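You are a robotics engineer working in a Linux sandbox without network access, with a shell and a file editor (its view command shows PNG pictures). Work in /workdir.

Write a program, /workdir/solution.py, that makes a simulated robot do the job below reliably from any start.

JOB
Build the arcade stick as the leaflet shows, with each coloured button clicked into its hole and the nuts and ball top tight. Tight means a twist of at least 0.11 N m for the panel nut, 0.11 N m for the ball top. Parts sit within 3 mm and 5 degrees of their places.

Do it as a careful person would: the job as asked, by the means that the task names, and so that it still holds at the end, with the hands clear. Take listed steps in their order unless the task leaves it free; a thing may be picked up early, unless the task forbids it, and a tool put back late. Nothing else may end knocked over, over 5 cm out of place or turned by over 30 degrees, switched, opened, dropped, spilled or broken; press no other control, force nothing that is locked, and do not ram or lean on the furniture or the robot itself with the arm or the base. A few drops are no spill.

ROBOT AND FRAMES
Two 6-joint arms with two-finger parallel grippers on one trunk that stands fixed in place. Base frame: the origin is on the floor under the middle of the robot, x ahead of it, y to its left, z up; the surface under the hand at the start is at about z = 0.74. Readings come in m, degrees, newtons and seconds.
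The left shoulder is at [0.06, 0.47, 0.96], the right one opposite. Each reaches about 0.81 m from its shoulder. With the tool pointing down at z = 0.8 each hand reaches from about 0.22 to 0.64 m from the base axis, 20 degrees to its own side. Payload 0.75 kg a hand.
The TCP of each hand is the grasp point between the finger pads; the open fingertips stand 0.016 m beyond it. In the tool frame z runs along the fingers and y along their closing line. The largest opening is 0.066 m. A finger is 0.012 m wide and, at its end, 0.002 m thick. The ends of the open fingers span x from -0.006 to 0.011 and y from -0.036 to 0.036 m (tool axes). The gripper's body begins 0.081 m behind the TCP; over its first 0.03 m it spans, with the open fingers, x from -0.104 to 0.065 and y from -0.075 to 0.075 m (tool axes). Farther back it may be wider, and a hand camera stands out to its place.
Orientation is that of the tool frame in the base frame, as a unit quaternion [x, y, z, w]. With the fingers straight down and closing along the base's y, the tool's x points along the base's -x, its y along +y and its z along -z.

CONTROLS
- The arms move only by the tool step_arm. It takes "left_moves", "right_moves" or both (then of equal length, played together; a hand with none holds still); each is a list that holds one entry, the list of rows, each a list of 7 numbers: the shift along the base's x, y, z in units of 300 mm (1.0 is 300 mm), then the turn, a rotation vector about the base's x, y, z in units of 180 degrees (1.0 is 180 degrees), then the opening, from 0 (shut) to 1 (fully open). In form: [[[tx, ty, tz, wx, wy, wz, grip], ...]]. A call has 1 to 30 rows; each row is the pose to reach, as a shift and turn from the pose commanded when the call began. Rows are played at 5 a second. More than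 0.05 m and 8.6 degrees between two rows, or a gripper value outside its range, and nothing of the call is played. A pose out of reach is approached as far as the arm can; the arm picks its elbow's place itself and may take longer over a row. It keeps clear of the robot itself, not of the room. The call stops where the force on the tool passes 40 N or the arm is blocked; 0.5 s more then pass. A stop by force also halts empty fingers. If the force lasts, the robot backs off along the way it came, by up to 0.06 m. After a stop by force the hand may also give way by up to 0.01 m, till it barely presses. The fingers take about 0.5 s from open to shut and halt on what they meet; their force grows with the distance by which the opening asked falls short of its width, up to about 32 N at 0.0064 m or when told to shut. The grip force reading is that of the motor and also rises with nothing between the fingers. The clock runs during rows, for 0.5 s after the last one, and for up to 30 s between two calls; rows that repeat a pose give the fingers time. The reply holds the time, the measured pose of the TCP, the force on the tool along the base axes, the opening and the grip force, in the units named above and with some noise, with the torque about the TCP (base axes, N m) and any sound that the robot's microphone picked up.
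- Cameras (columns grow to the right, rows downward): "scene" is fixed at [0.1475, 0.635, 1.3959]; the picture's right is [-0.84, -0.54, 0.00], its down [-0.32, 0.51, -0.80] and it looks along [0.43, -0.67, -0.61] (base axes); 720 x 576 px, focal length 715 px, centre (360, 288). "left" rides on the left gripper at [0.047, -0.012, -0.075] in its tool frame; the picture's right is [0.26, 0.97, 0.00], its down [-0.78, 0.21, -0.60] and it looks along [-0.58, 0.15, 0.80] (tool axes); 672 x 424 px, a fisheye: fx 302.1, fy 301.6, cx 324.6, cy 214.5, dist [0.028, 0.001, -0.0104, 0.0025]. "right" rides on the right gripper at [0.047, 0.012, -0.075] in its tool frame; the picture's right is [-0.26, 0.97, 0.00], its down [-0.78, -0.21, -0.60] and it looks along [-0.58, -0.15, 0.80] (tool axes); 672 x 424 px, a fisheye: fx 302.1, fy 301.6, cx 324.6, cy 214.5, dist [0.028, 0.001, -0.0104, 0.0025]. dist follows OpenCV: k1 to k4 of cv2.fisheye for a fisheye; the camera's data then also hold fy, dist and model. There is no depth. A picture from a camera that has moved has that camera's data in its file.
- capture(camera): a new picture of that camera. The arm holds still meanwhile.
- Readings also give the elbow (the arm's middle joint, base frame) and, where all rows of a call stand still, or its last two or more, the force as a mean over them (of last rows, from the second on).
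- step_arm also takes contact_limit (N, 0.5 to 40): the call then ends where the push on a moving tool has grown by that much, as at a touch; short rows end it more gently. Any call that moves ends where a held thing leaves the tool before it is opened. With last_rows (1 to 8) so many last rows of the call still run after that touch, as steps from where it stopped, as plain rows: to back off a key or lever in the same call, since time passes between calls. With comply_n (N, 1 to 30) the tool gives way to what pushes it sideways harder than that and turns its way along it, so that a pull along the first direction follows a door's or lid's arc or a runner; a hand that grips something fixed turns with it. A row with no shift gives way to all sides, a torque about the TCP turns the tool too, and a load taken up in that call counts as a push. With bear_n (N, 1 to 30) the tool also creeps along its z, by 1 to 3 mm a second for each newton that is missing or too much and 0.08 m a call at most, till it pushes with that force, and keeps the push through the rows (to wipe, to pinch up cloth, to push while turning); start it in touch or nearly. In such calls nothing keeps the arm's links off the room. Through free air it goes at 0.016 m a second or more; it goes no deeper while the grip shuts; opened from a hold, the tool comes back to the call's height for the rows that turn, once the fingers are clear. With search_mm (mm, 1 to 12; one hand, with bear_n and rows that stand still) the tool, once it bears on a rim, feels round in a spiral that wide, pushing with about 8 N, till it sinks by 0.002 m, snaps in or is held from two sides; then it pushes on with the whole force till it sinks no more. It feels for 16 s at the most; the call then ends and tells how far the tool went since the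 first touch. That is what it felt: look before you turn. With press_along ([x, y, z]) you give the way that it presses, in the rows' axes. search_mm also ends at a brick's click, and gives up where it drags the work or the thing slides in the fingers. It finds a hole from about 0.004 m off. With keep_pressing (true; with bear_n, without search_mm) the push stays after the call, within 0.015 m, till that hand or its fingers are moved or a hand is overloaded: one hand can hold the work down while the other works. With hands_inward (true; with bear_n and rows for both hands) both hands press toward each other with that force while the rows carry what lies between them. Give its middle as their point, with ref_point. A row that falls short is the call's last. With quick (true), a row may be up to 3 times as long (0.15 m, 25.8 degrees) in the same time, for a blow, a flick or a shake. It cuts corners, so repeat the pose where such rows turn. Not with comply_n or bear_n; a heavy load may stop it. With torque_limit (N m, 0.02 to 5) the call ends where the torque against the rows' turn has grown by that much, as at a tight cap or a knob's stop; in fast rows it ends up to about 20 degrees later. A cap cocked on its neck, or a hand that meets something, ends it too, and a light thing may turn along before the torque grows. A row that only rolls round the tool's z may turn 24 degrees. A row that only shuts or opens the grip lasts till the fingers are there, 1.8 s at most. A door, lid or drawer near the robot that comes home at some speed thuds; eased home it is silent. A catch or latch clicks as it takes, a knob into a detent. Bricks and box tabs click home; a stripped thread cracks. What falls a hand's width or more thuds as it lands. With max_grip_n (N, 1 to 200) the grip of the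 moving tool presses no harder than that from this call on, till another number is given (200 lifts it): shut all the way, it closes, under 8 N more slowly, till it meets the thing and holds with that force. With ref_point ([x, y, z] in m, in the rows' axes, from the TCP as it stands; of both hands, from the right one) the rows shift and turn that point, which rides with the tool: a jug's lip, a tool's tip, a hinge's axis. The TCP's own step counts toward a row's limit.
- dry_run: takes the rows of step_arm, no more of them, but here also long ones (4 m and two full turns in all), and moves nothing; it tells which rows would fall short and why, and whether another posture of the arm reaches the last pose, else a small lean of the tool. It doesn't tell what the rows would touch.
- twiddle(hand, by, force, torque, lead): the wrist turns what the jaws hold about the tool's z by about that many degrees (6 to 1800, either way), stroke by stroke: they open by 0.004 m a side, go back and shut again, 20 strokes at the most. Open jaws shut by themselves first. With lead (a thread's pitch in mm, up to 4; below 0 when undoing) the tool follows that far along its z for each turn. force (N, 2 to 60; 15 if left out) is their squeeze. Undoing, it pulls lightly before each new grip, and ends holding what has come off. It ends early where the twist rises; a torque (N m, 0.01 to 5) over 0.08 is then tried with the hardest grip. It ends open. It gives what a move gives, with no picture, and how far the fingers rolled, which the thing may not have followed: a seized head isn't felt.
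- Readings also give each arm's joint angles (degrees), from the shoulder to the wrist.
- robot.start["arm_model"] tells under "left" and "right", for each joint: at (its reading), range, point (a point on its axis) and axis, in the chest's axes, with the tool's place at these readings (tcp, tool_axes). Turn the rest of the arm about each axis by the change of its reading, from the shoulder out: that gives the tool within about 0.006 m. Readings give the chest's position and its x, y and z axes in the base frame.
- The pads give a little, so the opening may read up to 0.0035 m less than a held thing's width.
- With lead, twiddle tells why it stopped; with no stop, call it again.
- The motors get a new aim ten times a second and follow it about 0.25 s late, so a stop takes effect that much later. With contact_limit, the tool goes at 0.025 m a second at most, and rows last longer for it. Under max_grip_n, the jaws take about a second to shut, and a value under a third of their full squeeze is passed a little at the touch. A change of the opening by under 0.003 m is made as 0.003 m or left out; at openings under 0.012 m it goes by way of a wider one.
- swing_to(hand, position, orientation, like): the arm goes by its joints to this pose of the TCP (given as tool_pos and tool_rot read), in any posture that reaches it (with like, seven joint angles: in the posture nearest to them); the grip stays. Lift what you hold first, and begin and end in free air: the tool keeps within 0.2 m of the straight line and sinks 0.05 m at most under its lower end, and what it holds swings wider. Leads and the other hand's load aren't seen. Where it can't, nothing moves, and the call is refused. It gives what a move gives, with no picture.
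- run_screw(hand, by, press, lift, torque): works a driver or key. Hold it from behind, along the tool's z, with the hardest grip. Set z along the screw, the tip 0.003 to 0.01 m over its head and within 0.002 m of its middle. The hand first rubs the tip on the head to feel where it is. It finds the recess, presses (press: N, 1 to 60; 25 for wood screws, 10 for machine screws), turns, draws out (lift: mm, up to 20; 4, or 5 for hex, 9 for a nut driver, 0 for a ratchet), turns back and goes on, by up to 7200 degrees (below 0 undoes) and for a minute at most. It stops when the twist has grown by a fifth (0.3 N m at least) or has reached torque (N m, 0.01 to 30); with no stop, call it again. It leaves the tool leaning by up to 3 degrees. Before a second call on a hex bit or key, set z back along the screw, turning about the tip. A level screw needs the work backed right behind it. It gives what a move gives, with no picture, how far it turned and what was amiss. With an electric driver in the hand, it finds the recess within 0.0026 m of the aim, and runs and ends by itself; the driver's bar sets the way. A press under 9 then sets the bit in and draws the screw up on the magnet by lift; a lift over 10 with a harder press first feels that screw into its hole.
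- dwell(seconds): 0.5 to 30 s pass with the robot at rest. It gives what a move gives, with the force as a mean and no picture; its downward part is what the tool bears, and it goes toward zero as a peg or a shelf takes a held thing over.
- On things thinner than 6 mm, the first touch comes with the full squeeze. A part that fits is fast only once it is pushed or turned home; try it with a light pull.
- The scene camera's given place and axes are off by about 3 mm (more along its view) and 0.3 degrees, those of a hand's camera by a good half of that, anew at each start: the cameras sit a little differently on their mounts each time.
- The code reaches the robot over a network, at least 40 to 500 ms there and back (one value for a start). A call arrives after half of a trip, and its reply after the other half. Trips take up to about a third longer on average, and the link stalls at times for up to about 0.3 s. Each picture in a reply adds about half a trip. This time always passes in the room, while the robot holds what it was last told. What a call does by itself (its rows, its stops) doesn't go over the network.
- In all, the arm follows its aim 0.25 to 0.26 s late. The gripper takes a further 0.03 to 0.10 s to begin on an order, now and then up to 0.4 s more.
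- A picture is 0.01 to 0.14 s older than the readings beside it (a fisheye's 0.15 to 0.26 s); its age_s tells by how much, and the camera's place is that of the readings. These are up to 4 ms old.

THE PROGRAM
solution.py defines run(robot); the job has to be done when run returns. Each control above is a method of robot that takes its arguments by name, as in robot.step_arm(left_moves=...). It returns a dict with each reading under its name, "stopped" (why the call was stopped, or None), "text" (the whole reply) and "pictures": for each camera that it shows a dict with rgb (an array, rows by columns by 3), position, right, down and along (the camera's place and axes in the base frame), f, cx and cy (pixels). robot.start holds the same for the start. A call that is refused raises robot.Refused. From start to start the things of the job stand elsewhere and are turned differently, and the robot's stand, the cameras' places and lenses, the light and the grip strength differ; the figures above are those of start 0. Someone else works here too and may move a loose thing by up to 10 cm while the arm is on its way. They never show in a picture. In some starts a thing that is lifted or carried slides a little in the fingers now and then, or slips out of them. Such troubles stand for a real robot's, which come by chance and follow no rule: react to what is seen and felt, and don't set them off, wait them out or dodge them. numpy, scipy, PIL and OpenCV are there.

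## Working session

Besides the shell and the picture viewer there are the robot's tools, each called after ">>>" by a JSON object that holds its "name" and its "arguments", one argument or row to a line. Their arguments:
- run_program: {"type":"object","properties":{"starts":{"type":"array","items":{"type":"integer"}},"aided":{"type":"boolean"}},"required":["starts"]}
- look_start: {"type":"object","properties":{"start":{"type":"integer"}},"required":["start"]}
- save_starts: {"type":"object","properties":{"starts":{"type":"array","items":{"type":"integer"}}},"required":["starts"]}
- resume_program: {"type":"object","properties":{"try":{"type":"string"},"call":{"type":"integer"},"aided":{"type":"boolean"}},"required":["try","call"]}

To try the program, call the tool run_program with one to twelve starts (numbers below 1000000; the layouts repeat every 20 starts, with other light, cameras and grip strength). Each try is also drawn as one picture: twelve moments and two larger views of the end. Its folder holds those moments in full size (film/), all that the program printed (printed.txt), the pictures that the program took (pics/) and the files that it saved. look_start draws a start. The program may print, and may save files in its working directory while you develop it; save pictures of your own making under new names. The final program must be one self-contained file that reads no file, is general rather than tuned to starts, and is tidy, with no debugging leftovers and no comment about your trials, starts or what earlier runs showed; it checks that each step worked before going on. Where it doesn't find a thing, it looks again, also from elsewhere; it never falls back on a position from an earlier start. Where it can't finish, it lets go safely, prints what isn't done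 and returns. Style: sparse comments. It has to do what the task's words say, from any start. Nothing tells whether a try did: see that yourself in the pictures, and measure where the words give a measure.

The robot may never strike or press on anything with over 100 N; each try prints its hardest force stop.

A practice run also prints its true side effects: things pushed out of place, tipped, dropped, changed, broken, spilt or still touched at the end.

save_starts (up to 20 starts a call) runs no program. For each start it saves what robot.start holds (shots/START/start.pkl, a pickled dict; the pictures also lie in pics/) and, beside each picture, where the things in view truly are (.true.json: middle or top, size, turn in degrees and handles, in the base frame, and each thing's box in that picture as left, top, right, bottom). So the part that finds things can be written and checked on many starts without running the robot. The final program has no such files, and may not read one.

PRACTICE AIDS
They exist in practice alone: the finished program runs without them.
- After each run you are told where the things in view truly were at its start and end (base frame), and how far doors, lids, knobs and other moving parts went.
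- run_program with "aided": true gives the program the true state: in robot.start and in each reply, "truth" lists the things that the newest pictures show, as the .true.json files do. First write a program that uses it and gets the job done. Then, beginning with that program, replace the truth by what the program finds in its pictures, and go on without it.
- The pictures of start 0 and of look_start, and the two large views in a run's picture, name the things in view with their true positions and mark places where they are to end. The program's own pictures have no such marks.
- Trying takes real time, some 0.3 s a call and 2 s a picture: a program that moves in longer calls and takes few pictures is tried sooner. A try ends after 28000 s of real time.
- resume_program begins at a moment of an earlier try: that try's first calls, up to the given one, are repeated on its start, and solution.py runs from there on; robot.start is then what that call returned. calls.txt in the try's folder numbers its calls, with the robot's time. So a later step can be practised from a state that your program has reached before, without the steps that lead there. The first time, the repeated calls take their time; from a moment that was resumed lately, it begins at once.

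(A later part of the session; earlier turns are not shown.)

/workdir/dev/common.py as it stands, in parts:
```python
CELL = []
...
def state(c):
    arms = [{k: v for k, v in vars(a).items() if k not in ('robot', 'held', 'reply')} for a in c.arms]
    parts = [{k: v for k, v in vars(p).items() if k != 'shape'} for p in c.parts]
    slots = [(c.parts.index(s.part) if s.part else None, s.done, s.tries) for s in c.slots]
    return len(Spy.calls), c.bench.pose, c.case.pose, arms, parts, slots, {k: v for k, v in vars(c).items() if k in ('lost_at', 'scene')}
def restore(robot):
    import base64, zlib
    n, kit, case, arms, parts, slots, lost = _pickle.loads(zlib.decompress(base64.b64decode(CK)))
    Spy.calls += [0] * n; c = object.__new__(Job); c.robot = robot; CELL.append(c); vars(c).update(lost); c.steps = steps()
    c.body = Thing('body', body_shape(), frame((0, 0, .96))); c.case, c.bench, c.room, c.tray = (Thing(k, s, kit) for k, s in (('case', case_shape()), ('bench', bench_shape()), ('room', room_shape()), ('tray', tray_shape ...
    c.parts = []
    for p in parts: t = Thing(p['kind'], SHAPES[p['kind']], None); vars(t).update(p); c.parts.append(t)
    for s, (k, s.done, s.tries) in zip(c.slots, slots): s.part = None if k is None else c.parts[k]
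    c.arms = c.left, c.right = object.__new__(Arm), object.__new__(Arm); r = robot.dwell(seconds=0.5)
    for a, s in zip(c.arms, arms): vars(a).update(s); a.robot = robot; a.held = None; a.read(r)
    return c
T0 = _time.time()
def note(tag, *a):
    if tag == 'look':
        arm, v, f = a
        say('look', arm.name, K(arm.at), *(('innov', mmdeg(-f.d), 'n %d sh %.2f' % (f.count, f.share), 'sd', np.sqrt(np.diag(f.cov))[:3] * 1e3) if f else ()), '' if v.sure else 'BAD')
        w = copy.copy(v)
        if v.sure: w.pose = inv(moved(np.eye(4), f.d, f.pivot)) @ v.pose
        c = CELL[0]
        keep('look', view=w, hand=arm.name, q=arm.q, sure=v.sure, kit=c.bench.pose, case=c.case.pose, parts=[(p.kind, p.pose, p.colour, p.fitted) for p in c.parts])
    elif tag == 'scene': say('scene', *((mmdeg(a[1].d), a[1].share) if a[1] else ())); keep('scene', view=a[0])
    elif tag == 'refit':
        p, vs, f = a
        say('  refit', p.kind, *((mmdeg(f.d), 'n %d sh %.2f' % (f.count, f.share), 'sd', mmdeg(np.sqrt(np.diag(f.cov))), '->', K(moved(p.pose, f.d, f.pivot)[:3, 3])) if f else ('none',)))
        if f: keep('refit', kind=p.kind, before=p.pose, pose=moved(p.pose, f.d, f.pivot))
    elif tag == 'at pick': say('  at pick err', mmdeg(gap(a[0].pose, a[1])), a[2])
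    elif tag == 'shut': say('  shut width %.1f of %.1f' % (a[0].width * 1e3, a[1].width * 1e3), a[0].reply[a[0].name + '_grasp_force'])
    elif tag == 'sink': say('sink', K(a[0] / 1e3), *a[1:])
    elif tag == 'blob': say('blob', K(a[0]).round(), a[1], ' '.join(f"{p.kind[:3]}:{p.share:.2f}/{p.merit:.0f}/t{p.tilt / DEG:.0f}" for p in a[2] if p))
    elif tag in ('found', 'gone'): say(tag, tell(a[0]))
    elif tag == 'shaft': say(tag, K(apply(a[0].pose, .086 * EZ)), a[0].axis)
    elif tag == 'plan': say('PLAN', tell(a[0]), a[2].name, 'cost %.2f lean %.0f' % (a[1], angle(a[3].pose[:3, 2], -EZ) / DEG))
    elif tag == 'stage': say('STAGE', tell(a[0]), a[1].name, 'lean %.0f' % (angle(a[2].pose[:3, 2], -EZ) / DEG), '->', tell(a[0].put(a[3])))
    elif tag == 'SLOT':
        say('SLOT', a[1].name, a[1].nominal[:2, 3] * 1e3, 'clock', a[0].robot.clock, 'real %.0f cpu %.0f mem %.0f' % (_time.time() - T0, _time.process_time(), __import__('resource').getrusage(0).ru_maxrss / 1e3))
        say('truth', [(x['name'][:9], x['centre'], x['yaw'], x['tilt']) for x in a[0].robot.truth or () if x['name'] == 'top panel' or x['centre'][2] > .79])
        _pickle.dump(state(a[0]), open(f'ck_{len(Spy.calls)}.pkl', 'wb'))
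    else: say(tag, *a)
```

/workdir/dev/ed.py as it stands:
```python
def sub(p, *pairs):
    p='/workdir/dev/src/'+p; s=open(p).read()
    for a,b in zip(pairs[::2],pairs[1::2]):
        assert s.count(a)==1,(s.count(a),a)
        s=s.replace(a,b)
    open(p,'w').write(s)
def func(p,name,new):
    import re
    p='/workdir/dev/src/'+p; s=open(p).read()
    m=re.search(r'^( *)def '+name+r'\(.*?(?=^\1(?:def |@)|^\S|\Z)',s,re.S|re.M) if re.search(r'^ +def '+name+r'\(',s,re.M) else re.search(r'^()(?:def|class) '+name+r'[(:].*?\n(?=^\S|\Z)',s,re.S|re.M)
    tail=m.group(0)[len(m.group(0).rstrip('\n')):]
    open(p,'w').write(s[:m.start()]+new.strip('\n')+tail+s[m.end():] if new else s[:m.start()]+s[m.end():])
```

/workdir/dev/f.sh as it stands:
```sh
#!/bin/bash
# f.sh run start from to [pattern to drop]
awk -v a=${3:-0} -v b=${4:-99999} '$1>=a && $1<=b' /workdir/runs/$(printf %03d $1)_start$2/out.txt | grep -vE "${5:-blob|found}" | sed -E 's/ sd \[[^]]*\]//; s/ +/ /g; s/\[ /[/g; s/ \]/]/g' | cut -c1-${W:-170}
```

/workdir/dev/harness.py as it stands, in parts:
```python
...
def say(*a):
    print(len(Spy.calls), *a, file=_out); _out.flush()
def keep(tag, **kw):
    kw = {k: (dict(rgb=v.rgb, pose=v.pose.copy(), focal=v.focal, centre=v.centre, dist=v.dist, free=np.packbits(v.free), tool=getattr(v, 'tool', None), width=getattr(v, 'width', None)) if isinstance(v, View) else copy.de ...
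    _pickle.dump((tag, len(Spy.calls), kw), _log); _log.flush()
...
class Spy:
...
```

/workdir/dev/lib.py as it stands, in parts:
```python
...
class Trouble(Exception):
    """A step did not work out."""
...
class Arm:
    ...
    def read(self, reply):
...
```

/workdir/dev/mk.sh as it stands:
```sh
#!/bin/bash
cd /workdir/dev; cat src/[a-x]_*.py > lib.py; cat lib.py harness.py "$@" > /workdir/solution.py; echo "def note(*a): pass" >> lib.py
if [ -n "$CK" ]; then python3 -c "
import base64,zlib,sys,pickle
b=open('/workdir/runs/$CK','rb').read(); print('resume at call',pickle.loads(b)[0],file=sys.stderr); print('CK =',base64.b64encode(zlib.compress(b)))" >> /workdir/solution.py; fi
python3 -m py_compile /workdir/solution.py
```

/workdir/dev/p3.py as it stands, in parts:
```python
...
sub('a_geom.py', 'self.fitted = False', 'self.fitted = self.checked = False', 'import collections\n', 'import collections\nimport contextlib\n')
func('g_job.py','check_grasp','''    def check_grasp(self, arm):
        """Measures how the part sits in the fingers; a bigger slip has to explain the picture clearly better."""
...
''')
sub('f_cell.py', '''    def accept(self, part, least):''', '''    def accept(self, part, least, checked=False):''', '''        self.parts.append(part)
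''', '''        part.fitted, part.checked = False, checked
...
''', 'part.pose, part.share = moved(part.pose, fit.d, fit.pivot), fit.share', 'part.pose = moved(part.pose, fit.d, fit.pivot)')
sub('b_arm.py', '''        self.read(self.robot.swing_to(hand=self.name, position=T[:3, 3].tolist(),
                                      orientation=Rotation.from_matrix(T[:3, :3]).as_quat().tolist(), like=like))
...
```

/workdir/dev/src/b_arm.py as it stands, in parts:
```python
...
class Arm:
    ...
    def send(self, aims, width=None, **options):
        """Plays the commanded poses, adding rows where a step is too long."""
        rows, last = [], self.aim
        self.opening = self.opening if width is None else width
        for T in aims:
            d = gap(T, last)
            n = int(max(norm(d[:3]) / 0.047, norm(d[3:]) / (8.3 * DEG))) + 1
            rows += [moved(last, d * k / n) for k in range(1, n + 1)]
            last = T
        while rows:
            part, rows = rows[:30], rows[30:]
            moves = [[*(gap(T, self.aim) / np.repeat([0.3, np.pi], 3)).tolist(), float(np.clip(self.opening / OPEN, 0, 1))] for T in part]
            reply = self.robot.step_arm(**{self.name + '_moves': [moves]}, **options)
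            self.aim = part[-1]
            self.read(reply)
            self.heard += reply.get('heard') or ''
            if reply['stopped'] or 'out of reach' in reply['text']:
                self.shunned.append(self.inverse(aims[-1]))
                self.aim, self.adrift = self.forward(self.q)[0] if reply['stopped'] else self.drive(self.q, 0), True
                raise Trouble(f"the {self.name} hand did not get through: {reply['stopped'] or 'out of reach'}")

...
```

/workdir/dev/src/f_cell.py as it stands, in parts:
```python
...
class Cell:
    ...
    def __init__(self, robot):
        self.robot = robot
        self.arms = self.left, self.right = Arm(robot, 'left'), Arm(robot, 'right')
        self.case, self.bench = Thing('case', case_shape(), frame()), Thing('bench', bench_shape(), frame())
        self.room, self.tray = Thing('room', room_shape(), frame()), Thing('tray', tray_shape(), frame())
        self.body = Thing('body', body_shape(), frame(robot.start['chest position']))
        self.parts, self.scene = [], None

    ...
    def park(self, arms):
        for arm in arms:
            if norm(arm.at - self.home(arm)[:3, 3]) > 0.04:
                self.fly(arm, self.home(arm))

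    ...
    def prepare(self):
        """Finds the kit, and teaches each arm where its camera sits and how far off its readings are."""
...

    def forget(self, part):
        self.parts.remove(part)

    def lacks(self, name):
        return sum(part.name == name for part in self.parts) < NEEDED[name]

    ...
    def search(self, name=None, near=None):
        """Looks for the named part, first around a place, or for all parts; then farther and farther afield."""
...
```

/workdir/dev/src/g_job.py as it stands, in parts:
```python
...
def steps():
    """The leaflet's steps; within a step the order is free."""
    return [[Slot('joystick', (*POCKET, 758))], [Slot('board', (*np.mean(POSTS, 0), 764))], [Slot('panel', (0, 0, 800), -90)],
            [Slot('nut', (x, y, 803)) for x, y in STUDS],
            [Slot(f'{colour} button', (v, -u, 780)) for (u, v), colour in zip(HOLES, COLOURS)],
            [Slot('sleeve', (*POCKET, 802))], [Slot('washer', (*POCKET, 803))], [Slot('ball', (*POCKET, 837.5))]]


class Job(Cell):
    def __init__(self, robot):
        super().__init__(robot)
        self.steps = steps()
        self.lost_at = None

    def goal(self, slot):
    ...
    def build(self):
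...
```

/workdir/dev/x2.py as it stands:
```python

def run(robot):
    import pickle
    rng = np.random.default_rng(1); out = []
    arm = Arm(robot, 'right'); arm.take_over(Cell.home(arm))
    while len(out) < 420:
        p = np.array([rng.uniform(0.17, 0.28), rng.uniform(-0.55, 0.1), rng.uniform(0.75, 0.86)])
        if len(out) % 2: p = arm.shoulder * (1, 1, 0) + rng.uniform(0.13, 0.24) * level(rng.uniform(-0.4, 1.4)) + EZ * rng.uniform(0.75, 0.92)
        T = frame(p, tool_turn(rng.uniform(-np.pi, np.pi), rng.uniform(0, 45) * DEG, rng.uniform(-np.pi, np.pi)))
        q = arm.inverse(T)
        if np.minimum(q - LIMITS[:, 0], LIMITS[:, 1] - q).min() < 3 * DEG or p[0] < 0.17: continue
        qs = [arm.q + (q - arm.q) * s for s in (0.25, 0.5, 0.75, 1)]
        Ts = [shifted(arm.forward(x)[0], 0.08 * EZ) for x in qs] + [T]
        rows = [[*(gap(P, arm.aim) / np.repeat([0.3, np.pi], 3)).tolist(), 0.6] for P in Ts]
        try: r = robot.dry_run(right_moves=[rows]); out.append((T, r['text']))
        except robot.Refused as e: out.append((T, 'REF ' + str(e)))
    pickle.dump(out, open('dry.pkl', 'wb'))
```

```bash
cd /workdir/dev; python3 - <<'E'
from ed import *
sub('b_arm.py',"""            reply = self.robot.step_arm(**{self.name + '_moves': [moves]}, **options)
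""","""            try:
                reply = self.robot.step_arm(**{self.name + '_moves': [moves]}, **options)
            except self.robot.Refused as refusal:
                raise Trouble(f'the {self.name} hand may not go there: {refusal}') from None
""")
func('f_cell.py','forget','''
    def forget(self, part):
        self.parts.remove(part)
        self.lost_at = part.middle
''')
sub('f_cell.py',"self.parts, self.scene = [], None","self.parts, self.scene, self.lost_at = [], None, None")
sub('g_job.py',"""        self.steps = steps()
        self.lost_at = None
""","""        self.steps = steps()
""","""        self.parts.remove(part)
        self.lost_at = part.middle
        for slot""","""        super().forget(part)
        for slot""")
open('src/h_run.py','w').write('''

def run(robot):
    job = Job(robot)
    try:
        job.prepare()
        job.search()
        job.build()
    except (Trouble, robot.Refused) as trouble:
        print(trouble)
    for arm in job.arms:
        with contextlib.suppress(Trouble):
            job.park([arm])
    left = [slot.name for slot in job.slots if not slot.done]
    print('Not done: ' + ', '.join(left) if left else 'The arcade stick is built.')
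''')
E
cat > s3.py <<'E'

def run(robot):
    robot = Spy(robot)
    if 'CK' in globals(): c = restore(robot)
    else:
        c = Job(robot); CELL.append(c); keep('truth', truth=robot.truth)
        c.prepare(); c.search()
    c.build(); c.park(c.arms)
    say('END', [s.name for st in c.steps for s in st if not s.done], 'clock', robot.clock, 'real %.0f cpu %.0f' % (_time.time() - T0, _time.process_time()))
E
./mk.sh common.py s3.py
```

```text
(no output)
```

>>> {"name": "run_program", "arguments": {
  "starts": [0,3,4,7,9,13,17,12],
  "aided": true
}}

```text
start 0: the program crashed; ended at 426 s after 180 calls; force stops 0; side effects: none; picture: runs/036_start0/film.png
truly, at the start (base frame, m): encoder board middle [0.45, 0.08, 0.766], turned -90.0 degrees; joystick unit middle [0.371, -0.024, 0.789], turned 121.0 degrees; top panel middle [0.565, 0.228, 0.765], turned 0.0 degrees; shaft sleeve middle [0.662, -0.243, 0.768], turned -132.0 degrees; dust washer middle [0.433, -0.175, 0.761], turned -90.0 degrees; panel nut middle [0.444, -0.274, 0.756], turned 51.0 degrees; panel nut middle [0.499, -0.39, 0.746], turned -75.0 degrees; panel nut middle [0.505, -0.195, 0.756], turned 139.0 degrees; panel nut middle [0.494, -0.296, 0.756], turned 81.0 degrees; blue arcade button middle [0.663, -0.3, 0.765], turned -90.0 degrees; red arcade button middle [0.559, -0.246, 0.765], turned -90.0 degrees; yellow arcade button middle [0.427, -0.321, 0.765], turned 91.0 degrees; white arcade button middle [0.559, -0.192, 0.765], turned -56.0 degrees; white arcade button middle [0.452, -0.394, 0.755], turned -95.0 degrees; yellow arcade button middle [0.611, -0.192, 0.765], turned -90.0 degrees; blue arcade button middle [0.672, -0.377, 0.755], turned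 -144.0 degrees
truly, at the end (base frame, m): encoder board middle [0.45, 0.08, 0.766], turned -90.0 degrees; joystick unit middle [0.603, 0.06, 0.801], turned 90.0 degrees; top panel middle [0.565, 0.228, 0.765], turned 0.0 degrees; shaft sleeve middle [0.662, -0.243, 0.768], turned -132.0 degrees; dust washer middle [0.433, -0.175, 0.761], turned -90.0 degrees; panel nut middle [0.444, -0.274, 0.756], turned 51.0 degrees; panel nut middle [0.499, -0.39, 0.746], turned -75.0 degrees; panel nut middle [0.505, -0.195, 0.756], turned 139.0 degrees; panel nut middle [0.494, -0.296, 0.756], turned 81.0 degrees; blue arcade button middle [0.663, -0.3, 0.765], turned -90.0 degrees; red arcade button middle [0.559, -0.246, 0.765], turned -90.0 degrees; yellow arcade button middle [0.427, -0.321, 0.765], turned 91.0 degrees; white arcade button middle [0.559, -0.192, 0.765], turned -56.0 degrees; white arcade button middle [0.452, -0.394, 0.755], turned -95.0 degrees; yellow arcade button middle [0.611, -0.192, 0.765], turned -90.0 degrees; blue arcade button middle [0.672, -0.377, 0.755], turned -144.0 degrees
Traceback (most recent call last):
  File "solution.py", line 2016, in run
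    c.build(); c.park(c.arms)
    ~~~~~~~^^
  File "solution.py", line 1914, in build
    note('SLOT', self, slot)
    ~~~~^^^^^^^^^^^^^^^^^^^^
  File "solution.py", line 2007, in note
    _pickle.dump(state(a[0]), open(f'ck_{len(Spy.calls)}.pkl', 'wb'))
    ~~~~~~~~~~~~^^^^^^^^^^^^^^^^^^^^^^^^^^^^^^^^^^^^^^^^^^^^^^^^^^^^^
_pickle.PicklingError: Can't pickle <class '<run_path>.Grip'>: import of module '<run_path>' failed

start 3: the program crashed; ended at 503 s after 233 calls; force stops 0; side effects: none; picture: runs/036_start3/film.png
truly, at the start (base frame, m): encoder board middle [0.35, 0.08, 0.766], turned -90.0 degrees; joystick unit middle [0.269, -0.03, 0.789], turned -161.0 degrees; top panel middle [0.465, 0.228, 0.765], turned 0.0 degrees; shaft sleeve middle [0.363, -0.111, 0.768], turned 145.0 degrees; dust washer middle [0.333, -0.175, 0.761], turned -90.0 degrees; panel nut middle [0.426, -0.212, 0.756], turned -175.0 degrees; panel nut middle [0.397, -0.209, 0.756], turned -90.0 degrees; panel nut middle [0.341, -0.3, 0.756], turned -22.0 degrees; panel nut middle [0.383, -0.307, 0.756], turned -33.0 degrees; blue arcade button middle [0.487, -0.36, 0.755], turned 76.0 degrees; red arcade button middle [0.346, -0.371, 0.755], turned 8.0 degrees; yellow arcade button middle [0.511, -0.246, 0.765], turned -90.0 degrees; white arcade button middle [0.563, -0.246, 0.765], turned -90.0 degrees; white arcade button middle [0.332, -0.232, 0.765], turned -49.0 degrees; yellow arcade button middle [0.511, -0.192, 0.765], turned -90.0 degrees; blue arcade button middle [0.386, -0.254, 0.765], turned 4.0 degrees
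truly, at the end (base frame, m): encoder board middle [0.35, 0.08, 0.766], turned -90.0 degrees; joystick unit middle [0.502, 0.06, 0.801], turned -90.0 degrees; top panel middle [0.465, 0.228, 0.765], turned 0.0 degrees; shaft sleeve middle [0.363, -0.111, 0.768], turned 145.0 degrees; dust washer middle [0.333, -0.175, 0.761], turned -90.0 degrees; panel nut middle [0.426, -0.212, 0.756], turned -175.0 degrees; panel nut middle [0.397, -0.209, 0.756], turned -90.0 degrees; panel nut middle [0.341, -0.3, 0.756], turned -22.0 degrees; panel nut middle [0.383, -0.307, 0.756], turned -33.0 degrees; blue arcade button middle [0.487, -0.36, 0.755], turned 76.0 degrees; red arcade button middle [0.346, -0.371, 0.755], turned 8.0 degrees; yellow arcade button middle [0.511, -0.246, 0.765], turned -90.0 degrees; white arcade button middle [0.563, -0.246, 0.765], turned -90.0 degrees; white arcade button middle [0.332, -0.232, 0.765], turned -49.0 degrees; yellow arcade button middle [0.511, -0.192, 0.765], turned -90.0 degrees; blue arcade button middle [0.386, -0.254, 0.765], turned 4.0 degrees
Traceback (most recent call last):
  File "solution.py", line 2016, in run
    c.build(); c.park(c.arms)
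    ~~~~~~~^^
  File "solution.py", line 1914, in build
    note('SLOT', self, slot)
    ~~~~^^^^^^^^^^^^^^^^^^^^
  File "solution.py", line 2007, in note
    _pickle.dump(state(a[0]), open(f'ck_{len(Spy.calls)}.pkl', 'wb'))
    ~~~~~~~~~~~~^^^^^^^^^^^^^^^^^^^^^^^^^^^^^^^^^^^^^^^^^^^^^^^^^^^^^
_pickle.PicklingError: Can't pickle <class '<run_path>.Grip'>: import of module '<run_path>' failed

start 4: the program crashed; ended at 495 s after 202 calls; force stops 0; side effects: none; picture: runs/036_start4/film.png
truly, at the start (base frame, m): encoder board middle [0.4, 0.08, 0.766], turned -90.0 degrees; joystick unit middle [0.311, 0.085, 0.788], turned 103.0 degrees; top panel middle [0.515, 0.228, 0.765], turned 0.0 degrees; shaft sleeve middle [0.408, -0.115, 0.768], turned -48.0 degrees; dust washer middle [0.383, -0.175, 0.761], turned -90.0 degrees; panel nut middle [0.457, -0.158, 0.756], turned -86.0 degrees; panel nut middle [0.447, -0.209, 0.756], turned -90.0 degrees; panel nut middle [0.39, -0.309, 0.756], turned -171.0 degrees; panel nut middle [0.447, -0.315, 0.756], turned -90.0 degrees; blue arcade button middle [0.62, -0.396, 0.755], turned -33.0 degrees; red arcade button middle [0.509, -0.246, 0.765], turned -90.0 degrees; yellow arcade button middle [0.531, -0.376, 0.755], turned 159.0 degrees; white arcade button middle [0.563, -0.376, 0.755], turned -67.0 degrees; white arcade button middle [0.445, -0.27, 0.765], turned -157.0 degrees; yellow arcade button middle [0.561, -0.192, 0.765], turned -90.0 degrees; blue arcade button middle [0.613, -0.192, 0.765], turned -90.0 degrees
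truly, at the end (base frame, m): encoder board middle [0.4, 0.08, 0.766], turned -90.0 degrees; joystick unit middle [0.553, 0.059, 0.801], turned -90.0 degrees; top panel middle [0.515, 0.228, 0.765], turned 0.0 degrees; shaft sleeve middle [0.408, -0.115, 0.768], turned -48.0 degrees; dust washer middle [0.383, -0.175, 0.761], turned -90.0 degrees; panel nut middle [0.457, -0.158, 0.756], turned -86.0 degrees; panel nut middle [0.447, -0.209, 0.756], turned -90.0 degrees; panel nut middle [0.39, -0.309, 0.756], turned -171.0 degrees; panel nut middle [0.447, -0.315, 0.756], turned -90.0 degrees; blue arcade button middle [0.62, -0.396, 0.755], turned -33.0 degrees; red arcade button middle [0.509, -0.246, 0.765], turned -90.0 degrees; yellow arcade button middle [0.531, -0.376, 0.755], turned 159.0 degrees; white arcade button middle [0.563, -0.376, 0.755], turned -67.0 degrees; white arcade button middle [0.445, -0.27, 0.765], turned -157.0 degrees; yellow arcade button middle [0.561, -0.192, 0.765], turned -90.0 degrees; blue arcade button middle [0.613, -0.192, 0.765], turned -90.0 degrees
Traceback (most recent call last):
  File "solution.py", line 2016, in run
    c.build(); c.park(c.arms)
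    ~~~~~~~^^
  File "solution.py", line 1914, in build
    note('SLOT', self, slot)
    ~~~~^^^^^^^^^^^^^^^^^^^^
  File "solution.py", line 2007, in note
    _pickle.dump(state(a[0]), open(f'ck_{len(Spy.calls)}.pkl', 'wb'))
    ~~~~~~~~~~~~^^^^^^^^^^^^^^^^^^^^^^^^^^^^^^^^^^^^^^^^^^^^^^^^^^^^^
_pickle.PicklingError: Can't pickle <class '<run_path>.Grip'>: import of module '<run_path>' failed

start 7: the program crashed; ended at 453 s after 195 calls; force stops 0; side effects: none; picture: runs/036_start7/film.png
truly, at the start (base frame, m): encoder board middle [0.3, 0.08, 0.766], turned -90.0 degrees; joystick unit middle [0.259, -0.077, 0.794], turned -45.0 degrees; top panel middle [0.415, 0.228, 0.765], turned 0.0 degrees; shaft sleeve middle [0.38, -0.149, 0.768], turned 173.0 degrees; dust washer middle [0.283, -0.175, 0.761], turned -90.0 degrees; panel nut middle [0.347, -0.156, 0.756], turned -90.0 degrees; panel nut middle [0.498, -0.347, 0.752], turned 23.0 degrees; panel nut middle [0.333, -0.106, 0.756], turned -118.0 degrees; panel nut middle [0.316, -0.31, 0.756], turned -53.0 degrees; blue arcade button middle [0.377, -0.353, 0.757], turned -4.0 degrees; red arcade button middle [0.409, -0.246, 0.765], turned -90.0 degrees; yellow arcade button middle [0.461, -0.246, 0.765], turned -90.0 degrees; white arcade button middle [0.513, -0.246, 0.765], turned -90.0 degrees; white arcade button middle [0.409, -0.192, 0.765], turned -90.0 degrees; yellow arcade button middle [0.461, -0.192, 0.765], turned -90.0 degrees; blue arcade button middle [0.315, -0.24, 0.765], turned -125.0 degrees
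truly, at the end (base frame, m): encoder board middle [0.3, 0.08, 0.766], turned -90.0 degrees; joystick unit middle [0.452, 0.059, 0.801], turned -90.0 degrees; top panel middle [0.415, 0.228, 0.765], turned 0.0 degrees; shaft sleeve middle [0.38, -0.149, 0.768], turned 173.0 degrees; dust washer middle [0.283, -0.175, 0.761], turned -90.0 degrees; panel nut middle [0.347, -0.156, 0.756], turned -90.0 degrees; panel nut middle [0.498, -0.347, 0.752], turned 24.0 degrees; panel nut middle [0.333, -0.106, 0.756], turned -118.0 degrees; panel nut middle [0.316, -0.31, 0.756], turned -53.0 degrees; blue arcade button middle [0.377, -0.353, 0.756], turned -4.0 degrees; red arcade button middle [0.409, -0.246, 0.765], turned -90.0 degrees; yellow arcade button middle [0.461, -0.246, 0.765], turned -90.0 degrees; white arcade button middle [0.513, -0.246, 0.765], turned -90.0 degrees; white arcade button middle [0.409, -0.192, 0.765], turned -90.0 degrees; yellow arcade button middle [0.461, -0.192, 0.765], turned -90.0 degrees; blue arcade button middle [0.315, -0.24, 0.765], turned -125.0 degrees
Traceback (most recent call last):
  File "solution.py", line 2016, in run
    c.build(); c.park(c.arms)
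    ~~~~~~~^^
  File "solution.py", line 1914, in build
    note('SLOT', self, slot)
    ~~~~^^^^^^^^^^^^^^^^^^^^
  File "solution.py", line 2007, in note
    _pickle.dump(state(a[0]), open(f'ck_{len(Spy.calls)}.pkl', 'wb'))
    ~~~~~~~~~~~~^^^^^^^^^^^^^^^^^^^^^^^^^^^^^^^^^^^^^^^^^^^^^^^^^^^^^
_pickle.PicklingError: Can't pickle <class '<run_path>.Grip'>: import of module '<run_path>' failed

start 9: the program crashed; ended at 338 s after 161 calls; force stops 0; side effects: none; picture: runs/036_start9/film.png
truly, at the start (base frame, m): encoder board middle [0.35, 0.03, 0.766], turned -90.0 degrees; joystick unit middle [0.336, -0.108, 0.794], turned -15.0 degrees; top panel middle [0.465, 0.178, 0.765], turned 0.0 degrees; shaft sleeve middle [0.567, -0.209, 0.768], turned -28.0 degrees; dust washer middle [0.333, -0.225, 0.761], turned -90.0 degrees; panel nut middle [0.398, -0.254, 0.756], turned 179.0 degrees; panel nut middle [0.558, -0.432, 0.746], turned 36.0 degrees; panel nut middle [0.445, -0.428, 0.746], turned -45.0 degrees; panel nut middle [0.397, -0.365, 0.756], turned -90.0 degrees; blue arcade button middle [0.563, -0.35, 0.765], turned -90.0 degrees; red arcade button middle [0.459, -0.296, 0.765], turned -90.0 degrees; yellow arcade button middle [0.511, -0.296, 0.765], turned -90.0 degrees; white arcade button middle [0.563, -0.296, 0.765], turned -90.0 degrees; white arcade button middle [0.406, -0.3, 0.765], turned 92.0 degrees; yellow arcade button middle [0.361, -0.425, 0.755], turned 8.0 degrees; blue arcade button middle [0.503, -0.425, 0.755], turned -137.0 degrees
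truly, at the end (base frame, m): encoder board middle [0.35, 0.03, 0.766], turned -90.0 degrees; joystick unit middle [0.503, 0.011, 0.801], turned -90.0 degrees; top panel middle [0.465, 0.178, 0.765], turned 0.0 degrees; shaft sleeve middle [0.567, -0.209, 0.768], turned -28.0 degrees; dust washer middle [0.333, -0.225, 0.761], turned -90.0 degrees; panel nut middle [0.398, -0.254, 0.756], turned 179.0 degrees; panel nut middle [0.558, -0.432, 0.746], turned 36.0 degrees; panel nut middle [0.445, -0.428, 0.746], turned -45.0 degrees; panel nut middle [0.397, -0.365, 0.756], turned -90.0 degrees; blue arcade button middle [0.563, -0.35, 0.765], turned -90.0 degrees; red arcade button middle [0.459, -0.296, 0.765], turned -90.0 degrees; yellow arcade button middle [0.511, -0.296, 0.765], turned -90.0 degrees; white arcade button middle [0.563, -0.296, 0.765], turned -90.0 degrees; white arcade button middle [0.406, -0.3, 0.765], turned 92.0 degrees; yellow arcade button middle [0.361, -0.425, 0.755], turned 8.0 degrees; blue arcade button middle [0.503, -0.425, 0.755], turned -137.0 degrees
Traceback (most recent call last):
  File "solution.py", line 2016, in run
    c.build(); c.park(c.arms)
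    ~~~~~~~^^
  File "solution.py", line 1914, in build
    note('SLOT', self, slot)
    ~~~~^^^^^^^^^^^^^^^^^^^^
  File "solution.py", line 2007, in note
    _pickle.dump(state(a[0]), open(f'ck_{len(Spy.calls)}.pkl', 'wb'))
    ~~~~~~~~~~~~^^^^^^^^^^^^^^^^^^^^^^^^^^^^^^^^^^^^^^^^^^^^^^^^^^^^^
_pickle.PicklingError: Can't pickle <class '<run_path>.Grip'>: import of module '<run_path>' failed

start 13: the program crashed; ended at 560 s after 224 calls; force stops 0; side effects: none; picture: runs/036_start13/film.png
truly, at the start (base frame, m): encoder board middle [0.4, 0.08, 0.766], turned -90.0 degrees; joystick unit middle [0.315, -0.005, 0.784], turned 3.0 degrees; top panel middle [0.515, 0.228, 0.765], turned 0.0 degrees; shaft sleeve middle [0.499, -0.149, 0.768], turned -143.0 degrees; dust washer middle [0.383, -0.175, 0.761], turned -90.0 degrees; panel nut middle [0.428, -0.109, 0.756], turned 63.0 degrees; panel nut middle [0.457, -0.235, 0.756], turned 89.0 degrees; panel nut middle [0.617, -0.385, 0.746], turned 133.0 degrees; panel nut middle [0.417, -0.309, 0.756], turned -135.0 degrees; blue arcade button middle [0.613, -0.3, 0.765], turned -90.0 degrees; red arcade button middle [0.473, -0.361, 0.755], turned 165.0 degrees; yellow arcade button middle [0.532, -0.382, 0.755], turned -50.0 degrees; white arcade button middle [0.444, -0.161, 0.765], turned 94.0 degrees; white arcade button middle [0.509, -0.192, 0.765], turned -90.0 degrees; yellow arcade button middle [0.561, -0.192, 0.765], turned -90.0 degrees; blue arcade button middle [0.613, -0.192, 0.765], turned -90.0 degrees
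truly, at the end (base frame, m): encoder board middle [0.4, 0.08, 0.766], turned -90.0 degrees; joystick unit middle [0.553, 0.059, 0.801], turned 90.0 degrees; top panel middle [0.515, 0.228, 0.765], turned 0.0 degrees; shaft sleeve middle [0.499, -0.149, 0.768], turned -143.0 degrees; dust washer middle [0.383, -0.175, 0.761], turned -90.0 degrees; panel nut middle [0.428, -0.109, 0.756], turned 63.0 degrees; panel nut middle [0.457, -0.235, 0.756], turned 89.0 degrees; panel nut middle [0.617, -0.385, 0.746], turned 133.0 degrees; panel nut middle [0.417, -0.309, 0.756], turned -135.0 degrees; blue arcade button middle [0.613, -0.3, 0.765], turned -90.0 degrees; red arcade button middle [0.473, -0.361, 0.755], turned 165.0 degrees; yellow arcade button middle [0.532, -0.382, 0.755], turned -50.0 degrees; white arcade button middle [0.444, -0.161, 0.765], turned 94.0 degrees; white arcade button middle [0.509, -0.192, 0.765], turned -90.0 degrees; yellow arcade button middle [0.561, -0.192, 0.765], turned -90.0 degrees; blue arcade button middle [0.613, -0.192, 0.765], turned -90.0 degrees
Traceback (most recent call last):
  File "solution.py", line 2016, in run
    c.build(); c.park(c.arms)
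    ~~~~~~~^^
  File "solution.py", line 1914, in build
    note('SLOT', self, slot)
    ~~~~^^^^^^^^^^^^^^^^^^^^
  File "solution.py", line 2007, in note
    _pickle.dump(state(a[0]), open(f'ck_{len(Spy.calls)}.pkl', 'wb'))
    ~~~~~~~~~~~~^^^^^^^^^^^^^^^^^^^^^^^^^^^^^^^^^^^^^^^^^^^^^^^^^^^^^
_pickle.PicklingError: Can't pickle <class '<run_path>.Grip'>: import of module '<run_path>' failed

start 17: the program crashed; ended at 580 s after 224 calls; force stops 0; side effects: none; picture: runs/036_start17/film.png
truly, at the start (base frame, m): encoder board middle [0.35, 0.08, 0.766], turned -90.0 degrees; joystick unit middle [0.224, -0.04, 0.762], turned -94.0 degrees; top panel middle [0.465, 0.228, 0.765], turned 0.0 degrees; shaft sleeve middle [0.328, -0.126, 0.768], turned 160.0 degrees; dust washer middle [0.333, -0.175, 0.761], turned -90.0 degrees; panel nut middle [0.354, -0.382, 0.746], turned -22.0 degrees; panel nut middle [0.405, -0.197, 0.756], turned -7.0 degrees; panel nut middle [0.41, -0.28, 0.756], turned -21.0 degrees; panel nut middle [0.35, -0.236, 0.756], turned -8.0 degrees; blue arcade button middle [0.563, -0.3, 0.765], turned -90.0 degrees; red arcade button middle [0.459, -0.246, 0.765], turned -90.0 degrees; yellow arcade button middle [0.483, -0.36, 0.755], turned -16.0 degrees; white arcade button middle [0.422, -0.373, 0.755], turned -103.0 degrees; white arcade button middle [0.459, -0.192, 0.765], turned -90.0 degrees; yellow arcade button middle [0.379, -0.116, 0.765], turned 20.0 degrees; blue arcade button middle [0.542, -0.374, 0.755], turned 43.0 degrees
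truly, at the end (base frame, m): encoder board middle [0.35, 0.08, 0.766], turned -90.0 degrees; joystick unit middle [0.503, 0.059, 0.801], turned 90.0 degrees; top panel middle [0.465, 0.228, 0.765], turned 0.0 degrees; shaft sleeve middle [0.328, -0.126, 0.768], turned 160.0 degrees; dust washer middle [0.333, -0.175, 0.761], turned -90.0 degrees; panel nut middle [0.354, -0.382, 0.746], turned -22.0 degrees; panel nut middle [0.405, -0.197, 0.756], turned -7.0 degrees; panel nut middle [0.41, -0.28, 0.756], turned -21.0 degrees; panel nut middle [0.35, -0.236, 0.756], turned -8.0 degrees; blue arcade button middle [0.563, -0.3, 0.765], turned -90.0 degrees; red arcade button middle [0.459, -0.246, 0.765], turned -90.0 degrees; yellow arcade button middle [0.483, -0.36, 0.755], turned -16.0 degrees; white arcade button middle [0.422, -0.373, 0.755], turned -103.0 degrees; white arcade button middle [0.459, -0.192, 0.765], turned -90.0 degrees; yellow arcade button middle [0.379, -0.116, 0.765], turned 19.0 degrees; blue arcade button middle [0.542, -0.374, 0.755], turned 43.0 degrees
Traceback (most recent call last):
  File "solution.py", line 2016, in run
    c.build(); c.park(c.arms)
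    ~~~~~~~^^
  File "solution.py", line 1914, in build
    note('SLOT', self, slot)
    ~~~~^^^^^^^^^^^^^^^^^^^^
  File "solution.py", line 2007, in note
    _pickle.dump(state(a[0]), open(f'ck_{len(Spy.calls)}.pkl', 'wb'))
    ~~~~~~~~~~~~^^^^^^^^^^^^^^^^^^^^^^^^^^^^^^^^^^^^^^^^^^^^^^^^^^^^^
_pickle.PicklingError: Can't pickle <class '<run_path>.Grip'>: import of module '<run_path>' failed

start 12: the program crashed; ended at 408 s after 192 calls; force stops 0; side effects: none; picture: runs/036_start12/film.png
truly, at the start (base frame, m): encoder board middle [0.3, 0.03, 0.766], turned -90.0 degrees; joystick unit middle [0.226, -0.082, 0.79], turned 117.0 degrees; top panel middle [0.415, 0.178, 0.765], turned 0.0 degrees; shaft sleeve middle [0.322, -0.218, 0.768], turned -76.0 degrees; dust washer middle [0.283, -0.225, 0.761], turned -90.0 degrees; panel nut middle [0.3, -0.291, 0.756], turned -107.0 degrees; panel nut middle [0.421, -0.435, 0.746], turned -129.0 degrees; panel nut middle [0.364, -0.308, 0.756], turned -63.0 degrees; panel nut middle [0.34, -0.17, 0.756], turned 87.0 degrees; blue arcade button middle [0.513, -0.35, 0.765], turned -90.0 degrees; red arcade button middle [0.334, -0.421, 0.755], turned -41.0 degrees; yellow arcade button middle [0.288, -0.346, 0.765], turned -136.0 degrees; white arcade button middle [0.513, -0.296, 0.765], turned -90.0 degrees; white arcade button middle [0.409, -0.242, 0.765], turned -90.0 degrees; yellow arcade button middle [0.511, -0.209, 0.765], turned 81.0 degrees; blue arcade button middle [0.411, -0.384, 0.765], turned 16.0 degrees
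truly, at the end (base frame, m): encoder board middle [0.3, 0.03, 0.766], turned -90.0 degrees; joystick unit middle [0.452, 0.009, 0.801], turned -90.0 degrees; top panel middle [0.415, 0.178, 0.765], turned 0.0 degrees; shaft sleeve middle [0.322, -0.218, 0.768], turned -76.0 degrees; dust washer middle [0.283, -0.225, 0.761], turned -90.0 degrees; panel nut middle [0.3, -0.291, 0.756], turned -107.0 degrees; panel nut middle [0.421, -0.435, 0.746], turned -129.0 degrees; panel nut middle [0.364, -0.308, 0.756], turned -63.0 degrees; panel nut middle [0.34, -0.17, 0.756], turned 87.0 degrees; blue arcade button middle [0.513, -0.35, 0.765], turned -90.0 degrees; red arcade button middle [0.334, -0.421, 0.755], turned -41.0 degrees; yellow arcade button middle [0.288, -0.346, 0.765], turned -136.0 degrees; white arcade button middle [0.513, -0.296, 0.765], turned -90.0 degrees; white arcade button middle [0.409, -0.242, 0.765], turned -90.0 degrees; yellow arcade button middle [0.511, -0.209, 0.765], turned 81.0 degrees; blue arcade button middle [0.411, -0.384, 0.765], turned 16.0 degrees
Traceback (most recent call last):
  File "solution.py", line 2016, in run
    c.build(); c.park(c.arms)
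    ~~~~~~~^^
  File "solution.py", line 1914, in build
    note('SLOT', self, slot)
    ~~~~^^^^^^^^^^^^^^^^^^^^
  File "solution.py", line 2007, in note
    _pickle.dump(state(a[0]), open(f'ck_{len(Spy.calls)}.pkl', 'wb'))
    ~~~~~~~~~~~~^^^^^^^^^^^^^^^^^^^^^^^^^^^^^^^^^^^^^^^^^^^^^^^^^^^^^
_pickle.PicklingError: Can't pickle <class '<run_path>.Grip'>: import of module '<run_path>' failed
```

```bash
cd /workdir/dev; python3 - <<'E'
s=open('common.py').read()
s=s.replace("if k not in ('robot', 'held', 'reply')","if k not in ('robot', 'held', 'reply', 'grip')").replace("a.held = None; a.read(r)","a.held = a.grip = None; a.read(r)")
s=s.replace("def note(tag, *a):\n","def note(*a):\n    try: note_(*a)\n    except Exception as e: say('HARNESS', a[0], repr(e))\ndef note_(tag, *a):\n")
open('common.py','w').write(s)
E
./mk.sh common.py s3.py; for s in 0 3 4 7 9 12 13 17; do echo "== $s"; grep -E "SLOT|TROUBLE|STAGE|PLAN|blocked|BAD|sits|>>" ../runs/036_start$s/out.txt | cut -c1-150 | sed -E 's/ +/ /g'; done
```

```text
== 0
83 look right [ -92.28 -252.19 915.87] innov [ 2.59 -0.04 0.2 0.03 0.28 0.33] n 269 sh 0.47 sd [0.54 0.77 0.73] BAD
135 look right [ -26.03 -344.78 826.72] innov [-0.28 0.47 1.4 -0.11 -0.06 -0.03] n 117 sh 0.43 sd [1.56 0.64 1.09] BAD
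143 SLOT joystick [ 2. 70.] clock 359.9 real 339 cpu 83 mem 606
143 PLAN joystick [-229.4 -13. 789.7] t12 s0.56 left cost 1.37 lean 30
180 sits [ 1.98 -0.83 -0.97 0.12 -0.72 -0.22]
180 SLOT board [-48. -30.] clock 425.9 real 380 cpu 86 mem 606
== 3
36 look right [-30.22 -72.09 939.41] innov [-1.27 28.92 2.18 2.28 4.12 -2.37] n 731 sh 0.40 sd [0.3 0.53 0.5 ] BAD
132 SLOT joystick [ 2. 70.] clock 316.6 real 296 cpu 65 mem 509
132 STAGE joystick [-230.9 -18.8 787.8] t33 s0.57 left lean 20 -> joystick [-145. -20. 793.4] t0 s0.57
157 PLAN joystick [-143.9 -20.4 793.6] t0 s0.57 left cost 0.28 lean 15
186 blocked [ 1.81 -1.91 14.39 -0.37 -0.39 -0.05]
205 blocked [ 1.78 -1.53 14.25 -0.22 -0.36 -0.23]
233 sits [ 0.74 -0.38 -0.93 -0.33 0.96 -179.86]
233 SLOT board [-48. -30.] clock 502.4 real 412 cpu 80 mem 509
== 4
156 SLOT joystick [ 2. 70.] clock 405.4 real 348 cpu 86 mem 384
156 PLAN joystick [-239.6 95.5 789.2] t13 s0.60 left cost 0.57 lean 25
192 sits [ 2.58 -0.83 -1.61 1.4 0.17 -179.55]
202 sits [ 0.97 -0.07 0.36 0.57 0.67 -179.83]
202 SLOT board [-48. -30.] clock 495.1 real 397 cpu 89 mem 384
== 7
143 SLOT joystick [ 2. 70.] clock 365.1 real 313 cpu 67 mem 384
143 PLAN joystick [-190.7 -66.5 793.4] t0 s0.59 left cost 0.22 lean 10
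175 blocked [ 0.98 -2.96 14.66 -0.48 -0.1 0.05]
180 blocked [ 1.74 -2.05 15.01 -0.62 -0.18 -0.02]
195 sits [-0.29 -1.49 -1.55 -0.5 0.18 -0.13]
195 SLOT board [-48. -30.] clock 453.0 real 368 cpu 71 mem 384
== 9
121 SLOT joystick [ 2. 70.] clock 259.4 real 220 cpu 40 mem 356
121 PLAN joystick [-164. -47.8 793.2] t0 s0.59 right cost 0.72 lean 25
161 sits [ 1.48 1.44 -0.48 0.45 -0.46 0.2 ]
161 SLOT board [-48. -30.] clock 337.6 real 265 cpu 42 mem 356
== 12
121 SLOT joystick [ 2. 70.] clock 266.1 real 184 cpu 32 mem 372
121 PLAN joystick [-225.3 -21.4 790.7] t17 s0.50 left cost 0.53 lean 20
152 blocked [ 1.6 -1.92 14.14 -0.44 -0.42 -0.15]
162 blocked [ 1.75 -0.73 13.62 -0.07 -0.46 0.12]
173 blocked [ 1.57 -2.06 13.82 -0.23 -0.45 0.03]
192 sits [ 1.9 -0.33 -1.04 1.37 0.05 -179.88]
192 SLOT board [-48. -30.] clock 407.8 real 270 cpu 36 mem 372
== 13
132 SLOT joystick [ 2. 70.] clock 357.1 real 265 cpu 47 mem 374
132 PLAN joystick [-234.2 6. 784.1] t0 s0.59 left cost 0.60 lean 25
164 blocked [ 1.45 -1.75 14.4 -0.42 -0.34 -0.21]
181 blocked [ 1.43 -1.84 13.99 -0.32 -0.11 0.2 ]
199 blocked [ 0.86 -2.09 15.51 -0.45 -0.3 0.09]
214 sits [ 3.16 -1.31 -2.39 1.85 -0.07 -179.83]
224 sits [ 1.08 -0.23 0.12 -0.58 -0.41 179.92]
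224 SLOT board [-48. -30.] clock 559.6 real 379 cpu 52 mem 374
== 17
121 SLOT joystick [ 2. 70.] clock 307.6 real 225 cpu 37 mem 386
121 STAGE joystick [-277.2 -29.8 762.5] t90 s0.61 right lean 110 -> joystick [-170. -40. 784.8] t90 s0.61
124 look right [-298.41 -27.69 831.35] BAD
136 look right [-297.47 -27.84 798.9 ] BAD
155 STAGE joystick [-166.4 -53.9 784.1] t87 s0.49 left lean 45 -> joystick [-170. -40. 793.4] t0 s0.49
184 PLAN joystick [-167.8 -39.5 793.5] t0 s0.49 left cost 0.26 lean 15
224 sits [ 0.74 -0.73 -0.12 0.15 0.54 -0.05]
224 SLOT board [-48. -30.] clock 579.2 real 408 cpu 70 mem 386
```

```bash
cd /workdir/dev; W=140 ./f.sh 36 13 150 214 "blob|found|settle|look"; W=140 ./f.sh 36 12 140 192 "blob|found|settle|look"
```

```text
151 refit joystick [-0.78 0.24 0.6 -0.53 -0.65 -0.15] n 341 sh 0.61 -> [-0.03 72.02 785.9]
160 refit joystick [0.68 -0.29 -0.82 0.93 0.27 -0.35] n 343 sh 0.56 -> [2.96 70.49 777.19]
160 seat 0 off 1.20 [0.96 0.49 19.19 0.7 0.13 -0.23]
161 seat 0 off 0.30 [0.2 -0.02 18.18 0.02 0.04 -0.21]
162 sink [0.27 70.79 847.5] lag 0.3 [1.9 -0.1 0.7]
163 sink [0.73 70.27 846.5] lag 2.3 [-1. 2.3 4.2]
164 sink [1.14 69.83 846.4] lag 4.8 [-0.4 2.3 5.2]
164 blocked [1.45 -1.75 14.4 -0.42 -0.34 -0.21]
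168 refit joystick [-0. -0.09 -0.57 -0.49 -0.3 0.62] n 341 sh 0.58 -> [2.07 69.19 776.41]
168 seat 1 off 1.11 [0.08 -0.81 18.41 -0.43 -0.43 0.65]
176 seat 1 off 1.71 [-1.42 0.84 15.67 0.41 0.27 0.1]
178 seat 1 off 0.26 [-0.19 0.09 18.25 0.07 0.26 0.1]
179 sink [1. 70.32 849.58] lag 1.7 [0.9 -0.3 0.6]
180 sink [1.1 70.01 846.78] lag 1.7 [-0.2 0.2 0.8]
181 sink [1.49 69.6 846.59] lag 4.2 [-1.3 2. 6.2]
181 blocked [1.43 -1.84 13.99 -0.32 -0.11 0.2]
190 refit joystick [-0.72 0.31 1.46 -0.26 -0.03 -0.26] n 342 sh 0.58 -> [1.18 70.76 777.87]
190 seat 2 off 1.59 [-0.82 0.76 19.87 -0.05 0.1 -0.28]
196 seat 2 off 0.19 [-0.07 -0.45 19.21 -0.15 -0.02 0.12]
197 sink [0.64 70.17 846.96] lag -0.4 [-1.4 2. 1.5]
198 sink [1.11 69.46 846.75] lag 2.4 [-1.7 2.1 3.7]
199 sink [1.41 69.15 846.66] lag 5.0 [-3.2 3.2 8.3]
199 blocked [0.86 -2.09 15.51 -0.45 -0.3 0.09]
203 refit joystick [-0.06 0.01 0.08 0.05 0.09 0.05] n 343 sh 0.57 -> [2.49 70.45 777.7]
203 seat 3 off 0.16 [0.49 0.45 19.7 0.02 0.01 0.03]
204 sink [1.39 70.66 846.96] lag -0.8 [0.4 -0.3 0.1]
205 sink [0.71 70.94 842.14] lag -2.5 [1. -0.1 -0.6]
206 sink [1.06 70.56 841.04] lag -0.2 [-0.2 0.2 1.2]
207 sink [0.75 70.53 838.25] lag 0.0 [-0.2 0. 1.]
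208 sink [0.66 70.6 835.23] lag -0.0 [1. -1.2 0.]
209 sink [0.75 70.39 832.33] lag 0.1 [0.9 0.9 0.6]
210 sink [1.06 69.87 831.84] lag 1.8 [-0.2 -1. 5.7]
211 sink [1.22 69.88 831.84] lag 3.3 [-1.6 0.4 6.9]
214 refit joystick [2.26 -1.28 -2.4 -0.05 -1.18 0.16] n 199 sh 0.70 -> [5.15 68.68 755.61]
214 sits [3.16 -1.31 -2.39 1.85 -0.07 -179.83]
142 refit joystick [-0.49 0.31 -0.24 -0.07 -1.09 -0.09] n 298 sh 0.69 -> [0.01 70.09 785.26]
149 refit joystick [-0.01 0.04 -0.01 -0.07 -0.08 0.05] n 301 sh 0.68 -> [2.48 70.15 777.7]
149 seat 0 off 0.60 [0.48 0.15 19.7 -0.19 -0.03 -0.2]
150 sink [1.94 69.8 848.76] lag 0.1 [1.3 -1.1 1.5]
151 sink [1.99 69.24 846.25] lag 0.6 [0.4 -1.2 2.8]
152 sink [2.8 68.45 846.09] lag 3.3 [0.6 -1.6 6.2]
152 blocked [1.6 -1.92 14.14 -0.44 -0.42 -0.15]
159 refit joystick [-0.04 -0.02 0.13 -0.02 -0.03 -0.02] n 297 sh 0.68 -> [2.05 69.65 777.03]
159 seat 1 off 0.41 [0.05 -0.35 19.03 -0.03 -0.12 0.14]
160 sink [1.7 69.24 848.17] lag 0.3 [0.9 -1. 0.2]
161 sink [1.61 69.26 846.] lag 1.1 [-0.4 1.5 3.6]
162 sink [2.95 69.18 845.45] lag 3.4 [1. -0.6 4.6]
162 blocked [1.75 -0.73 13.62 -0.07 -0.46 0.12]
165 refit joystick [0.03 0. -0.2 0.27 1.91 -0.12] n 304 sh 0.61 -> [0.29 69.71 776.98]
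165 seat 2 off 1.78 [-1.71 -0.29 18.98 0.14 1.79 -0.07]
170 seat 2 off 0.21 [0.13 -0.51 17.97 -0.01 -0.05 0.11]
171 sink [1.52 69.29 847.17] lag 0.2 [-0.8 -0.5 1.1]
172 sink [1.78 68.8 846.24] lag 2.3 [-0.9 1.2 3.]
173 sink [2.32 68.1 845.8] lag 4.5 [-1.1 1.9 5.7]
173 blocked [1.57 -2.06 13.82 -0.23 -0.45 0.03]
180 refit joystick [-0.01 -0.04 0.04 -0.06 0.02 -0.07] n 306 sh 0.61 -> [2.58 70.38 777.04]
180 seat 3 off 0.25 [0.58 0.38 19.04 -0.14 0.01 0.02]
181 sink [1.97 70.26 848.4] lag 0.4 [0.8 0.6 1.8]
182 sink [2.29 69.9 845.1] lag 0.0 [-0.3 -1.1 0.6]
183 sink [1.92 70.34 841.53] lag -0.5 [0.3 -0.8 0.7]
184 sink [1.97 69.95 839.11] lag 0.1 [-0.7 -0.3 0.9]
185 sink [1.61 70.71 834.78] lag -1.2 [1.9 -2.6 1.4]
186 sink [1.43 70.63 832.19] lag -0.6 [-1.3 1.7 -0.1]
187 sink [1.47 70.53 831.48] lag 0.0 [-1.4 2.9 2.]
188 sink [1.57 70.15 831.47] lag 1.0 [-2.1 2.7 3.2]
189 sink [2.01 69.34 831.33] lag 1.7 [-0.1 -2.4 4.4]
192 refit joystick [1.24 -0.36 -1.04 0.03 -0.87 0.11] n 272 sh 0.70 -> [3.9 69.66 756.96]
192 sits [1.9 -0.33 -1.04 1.37 0.05 -179.88]
192 SLOT board [-48. -30.] clock 407.8 real 270 cpu 36 mem 372
192 truth [('joystick ', [0.452, 0.009, 0.801], -90.0, 0), ('top panel', [0.415, 0.178, 0.765], 0.0, 0)]
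```

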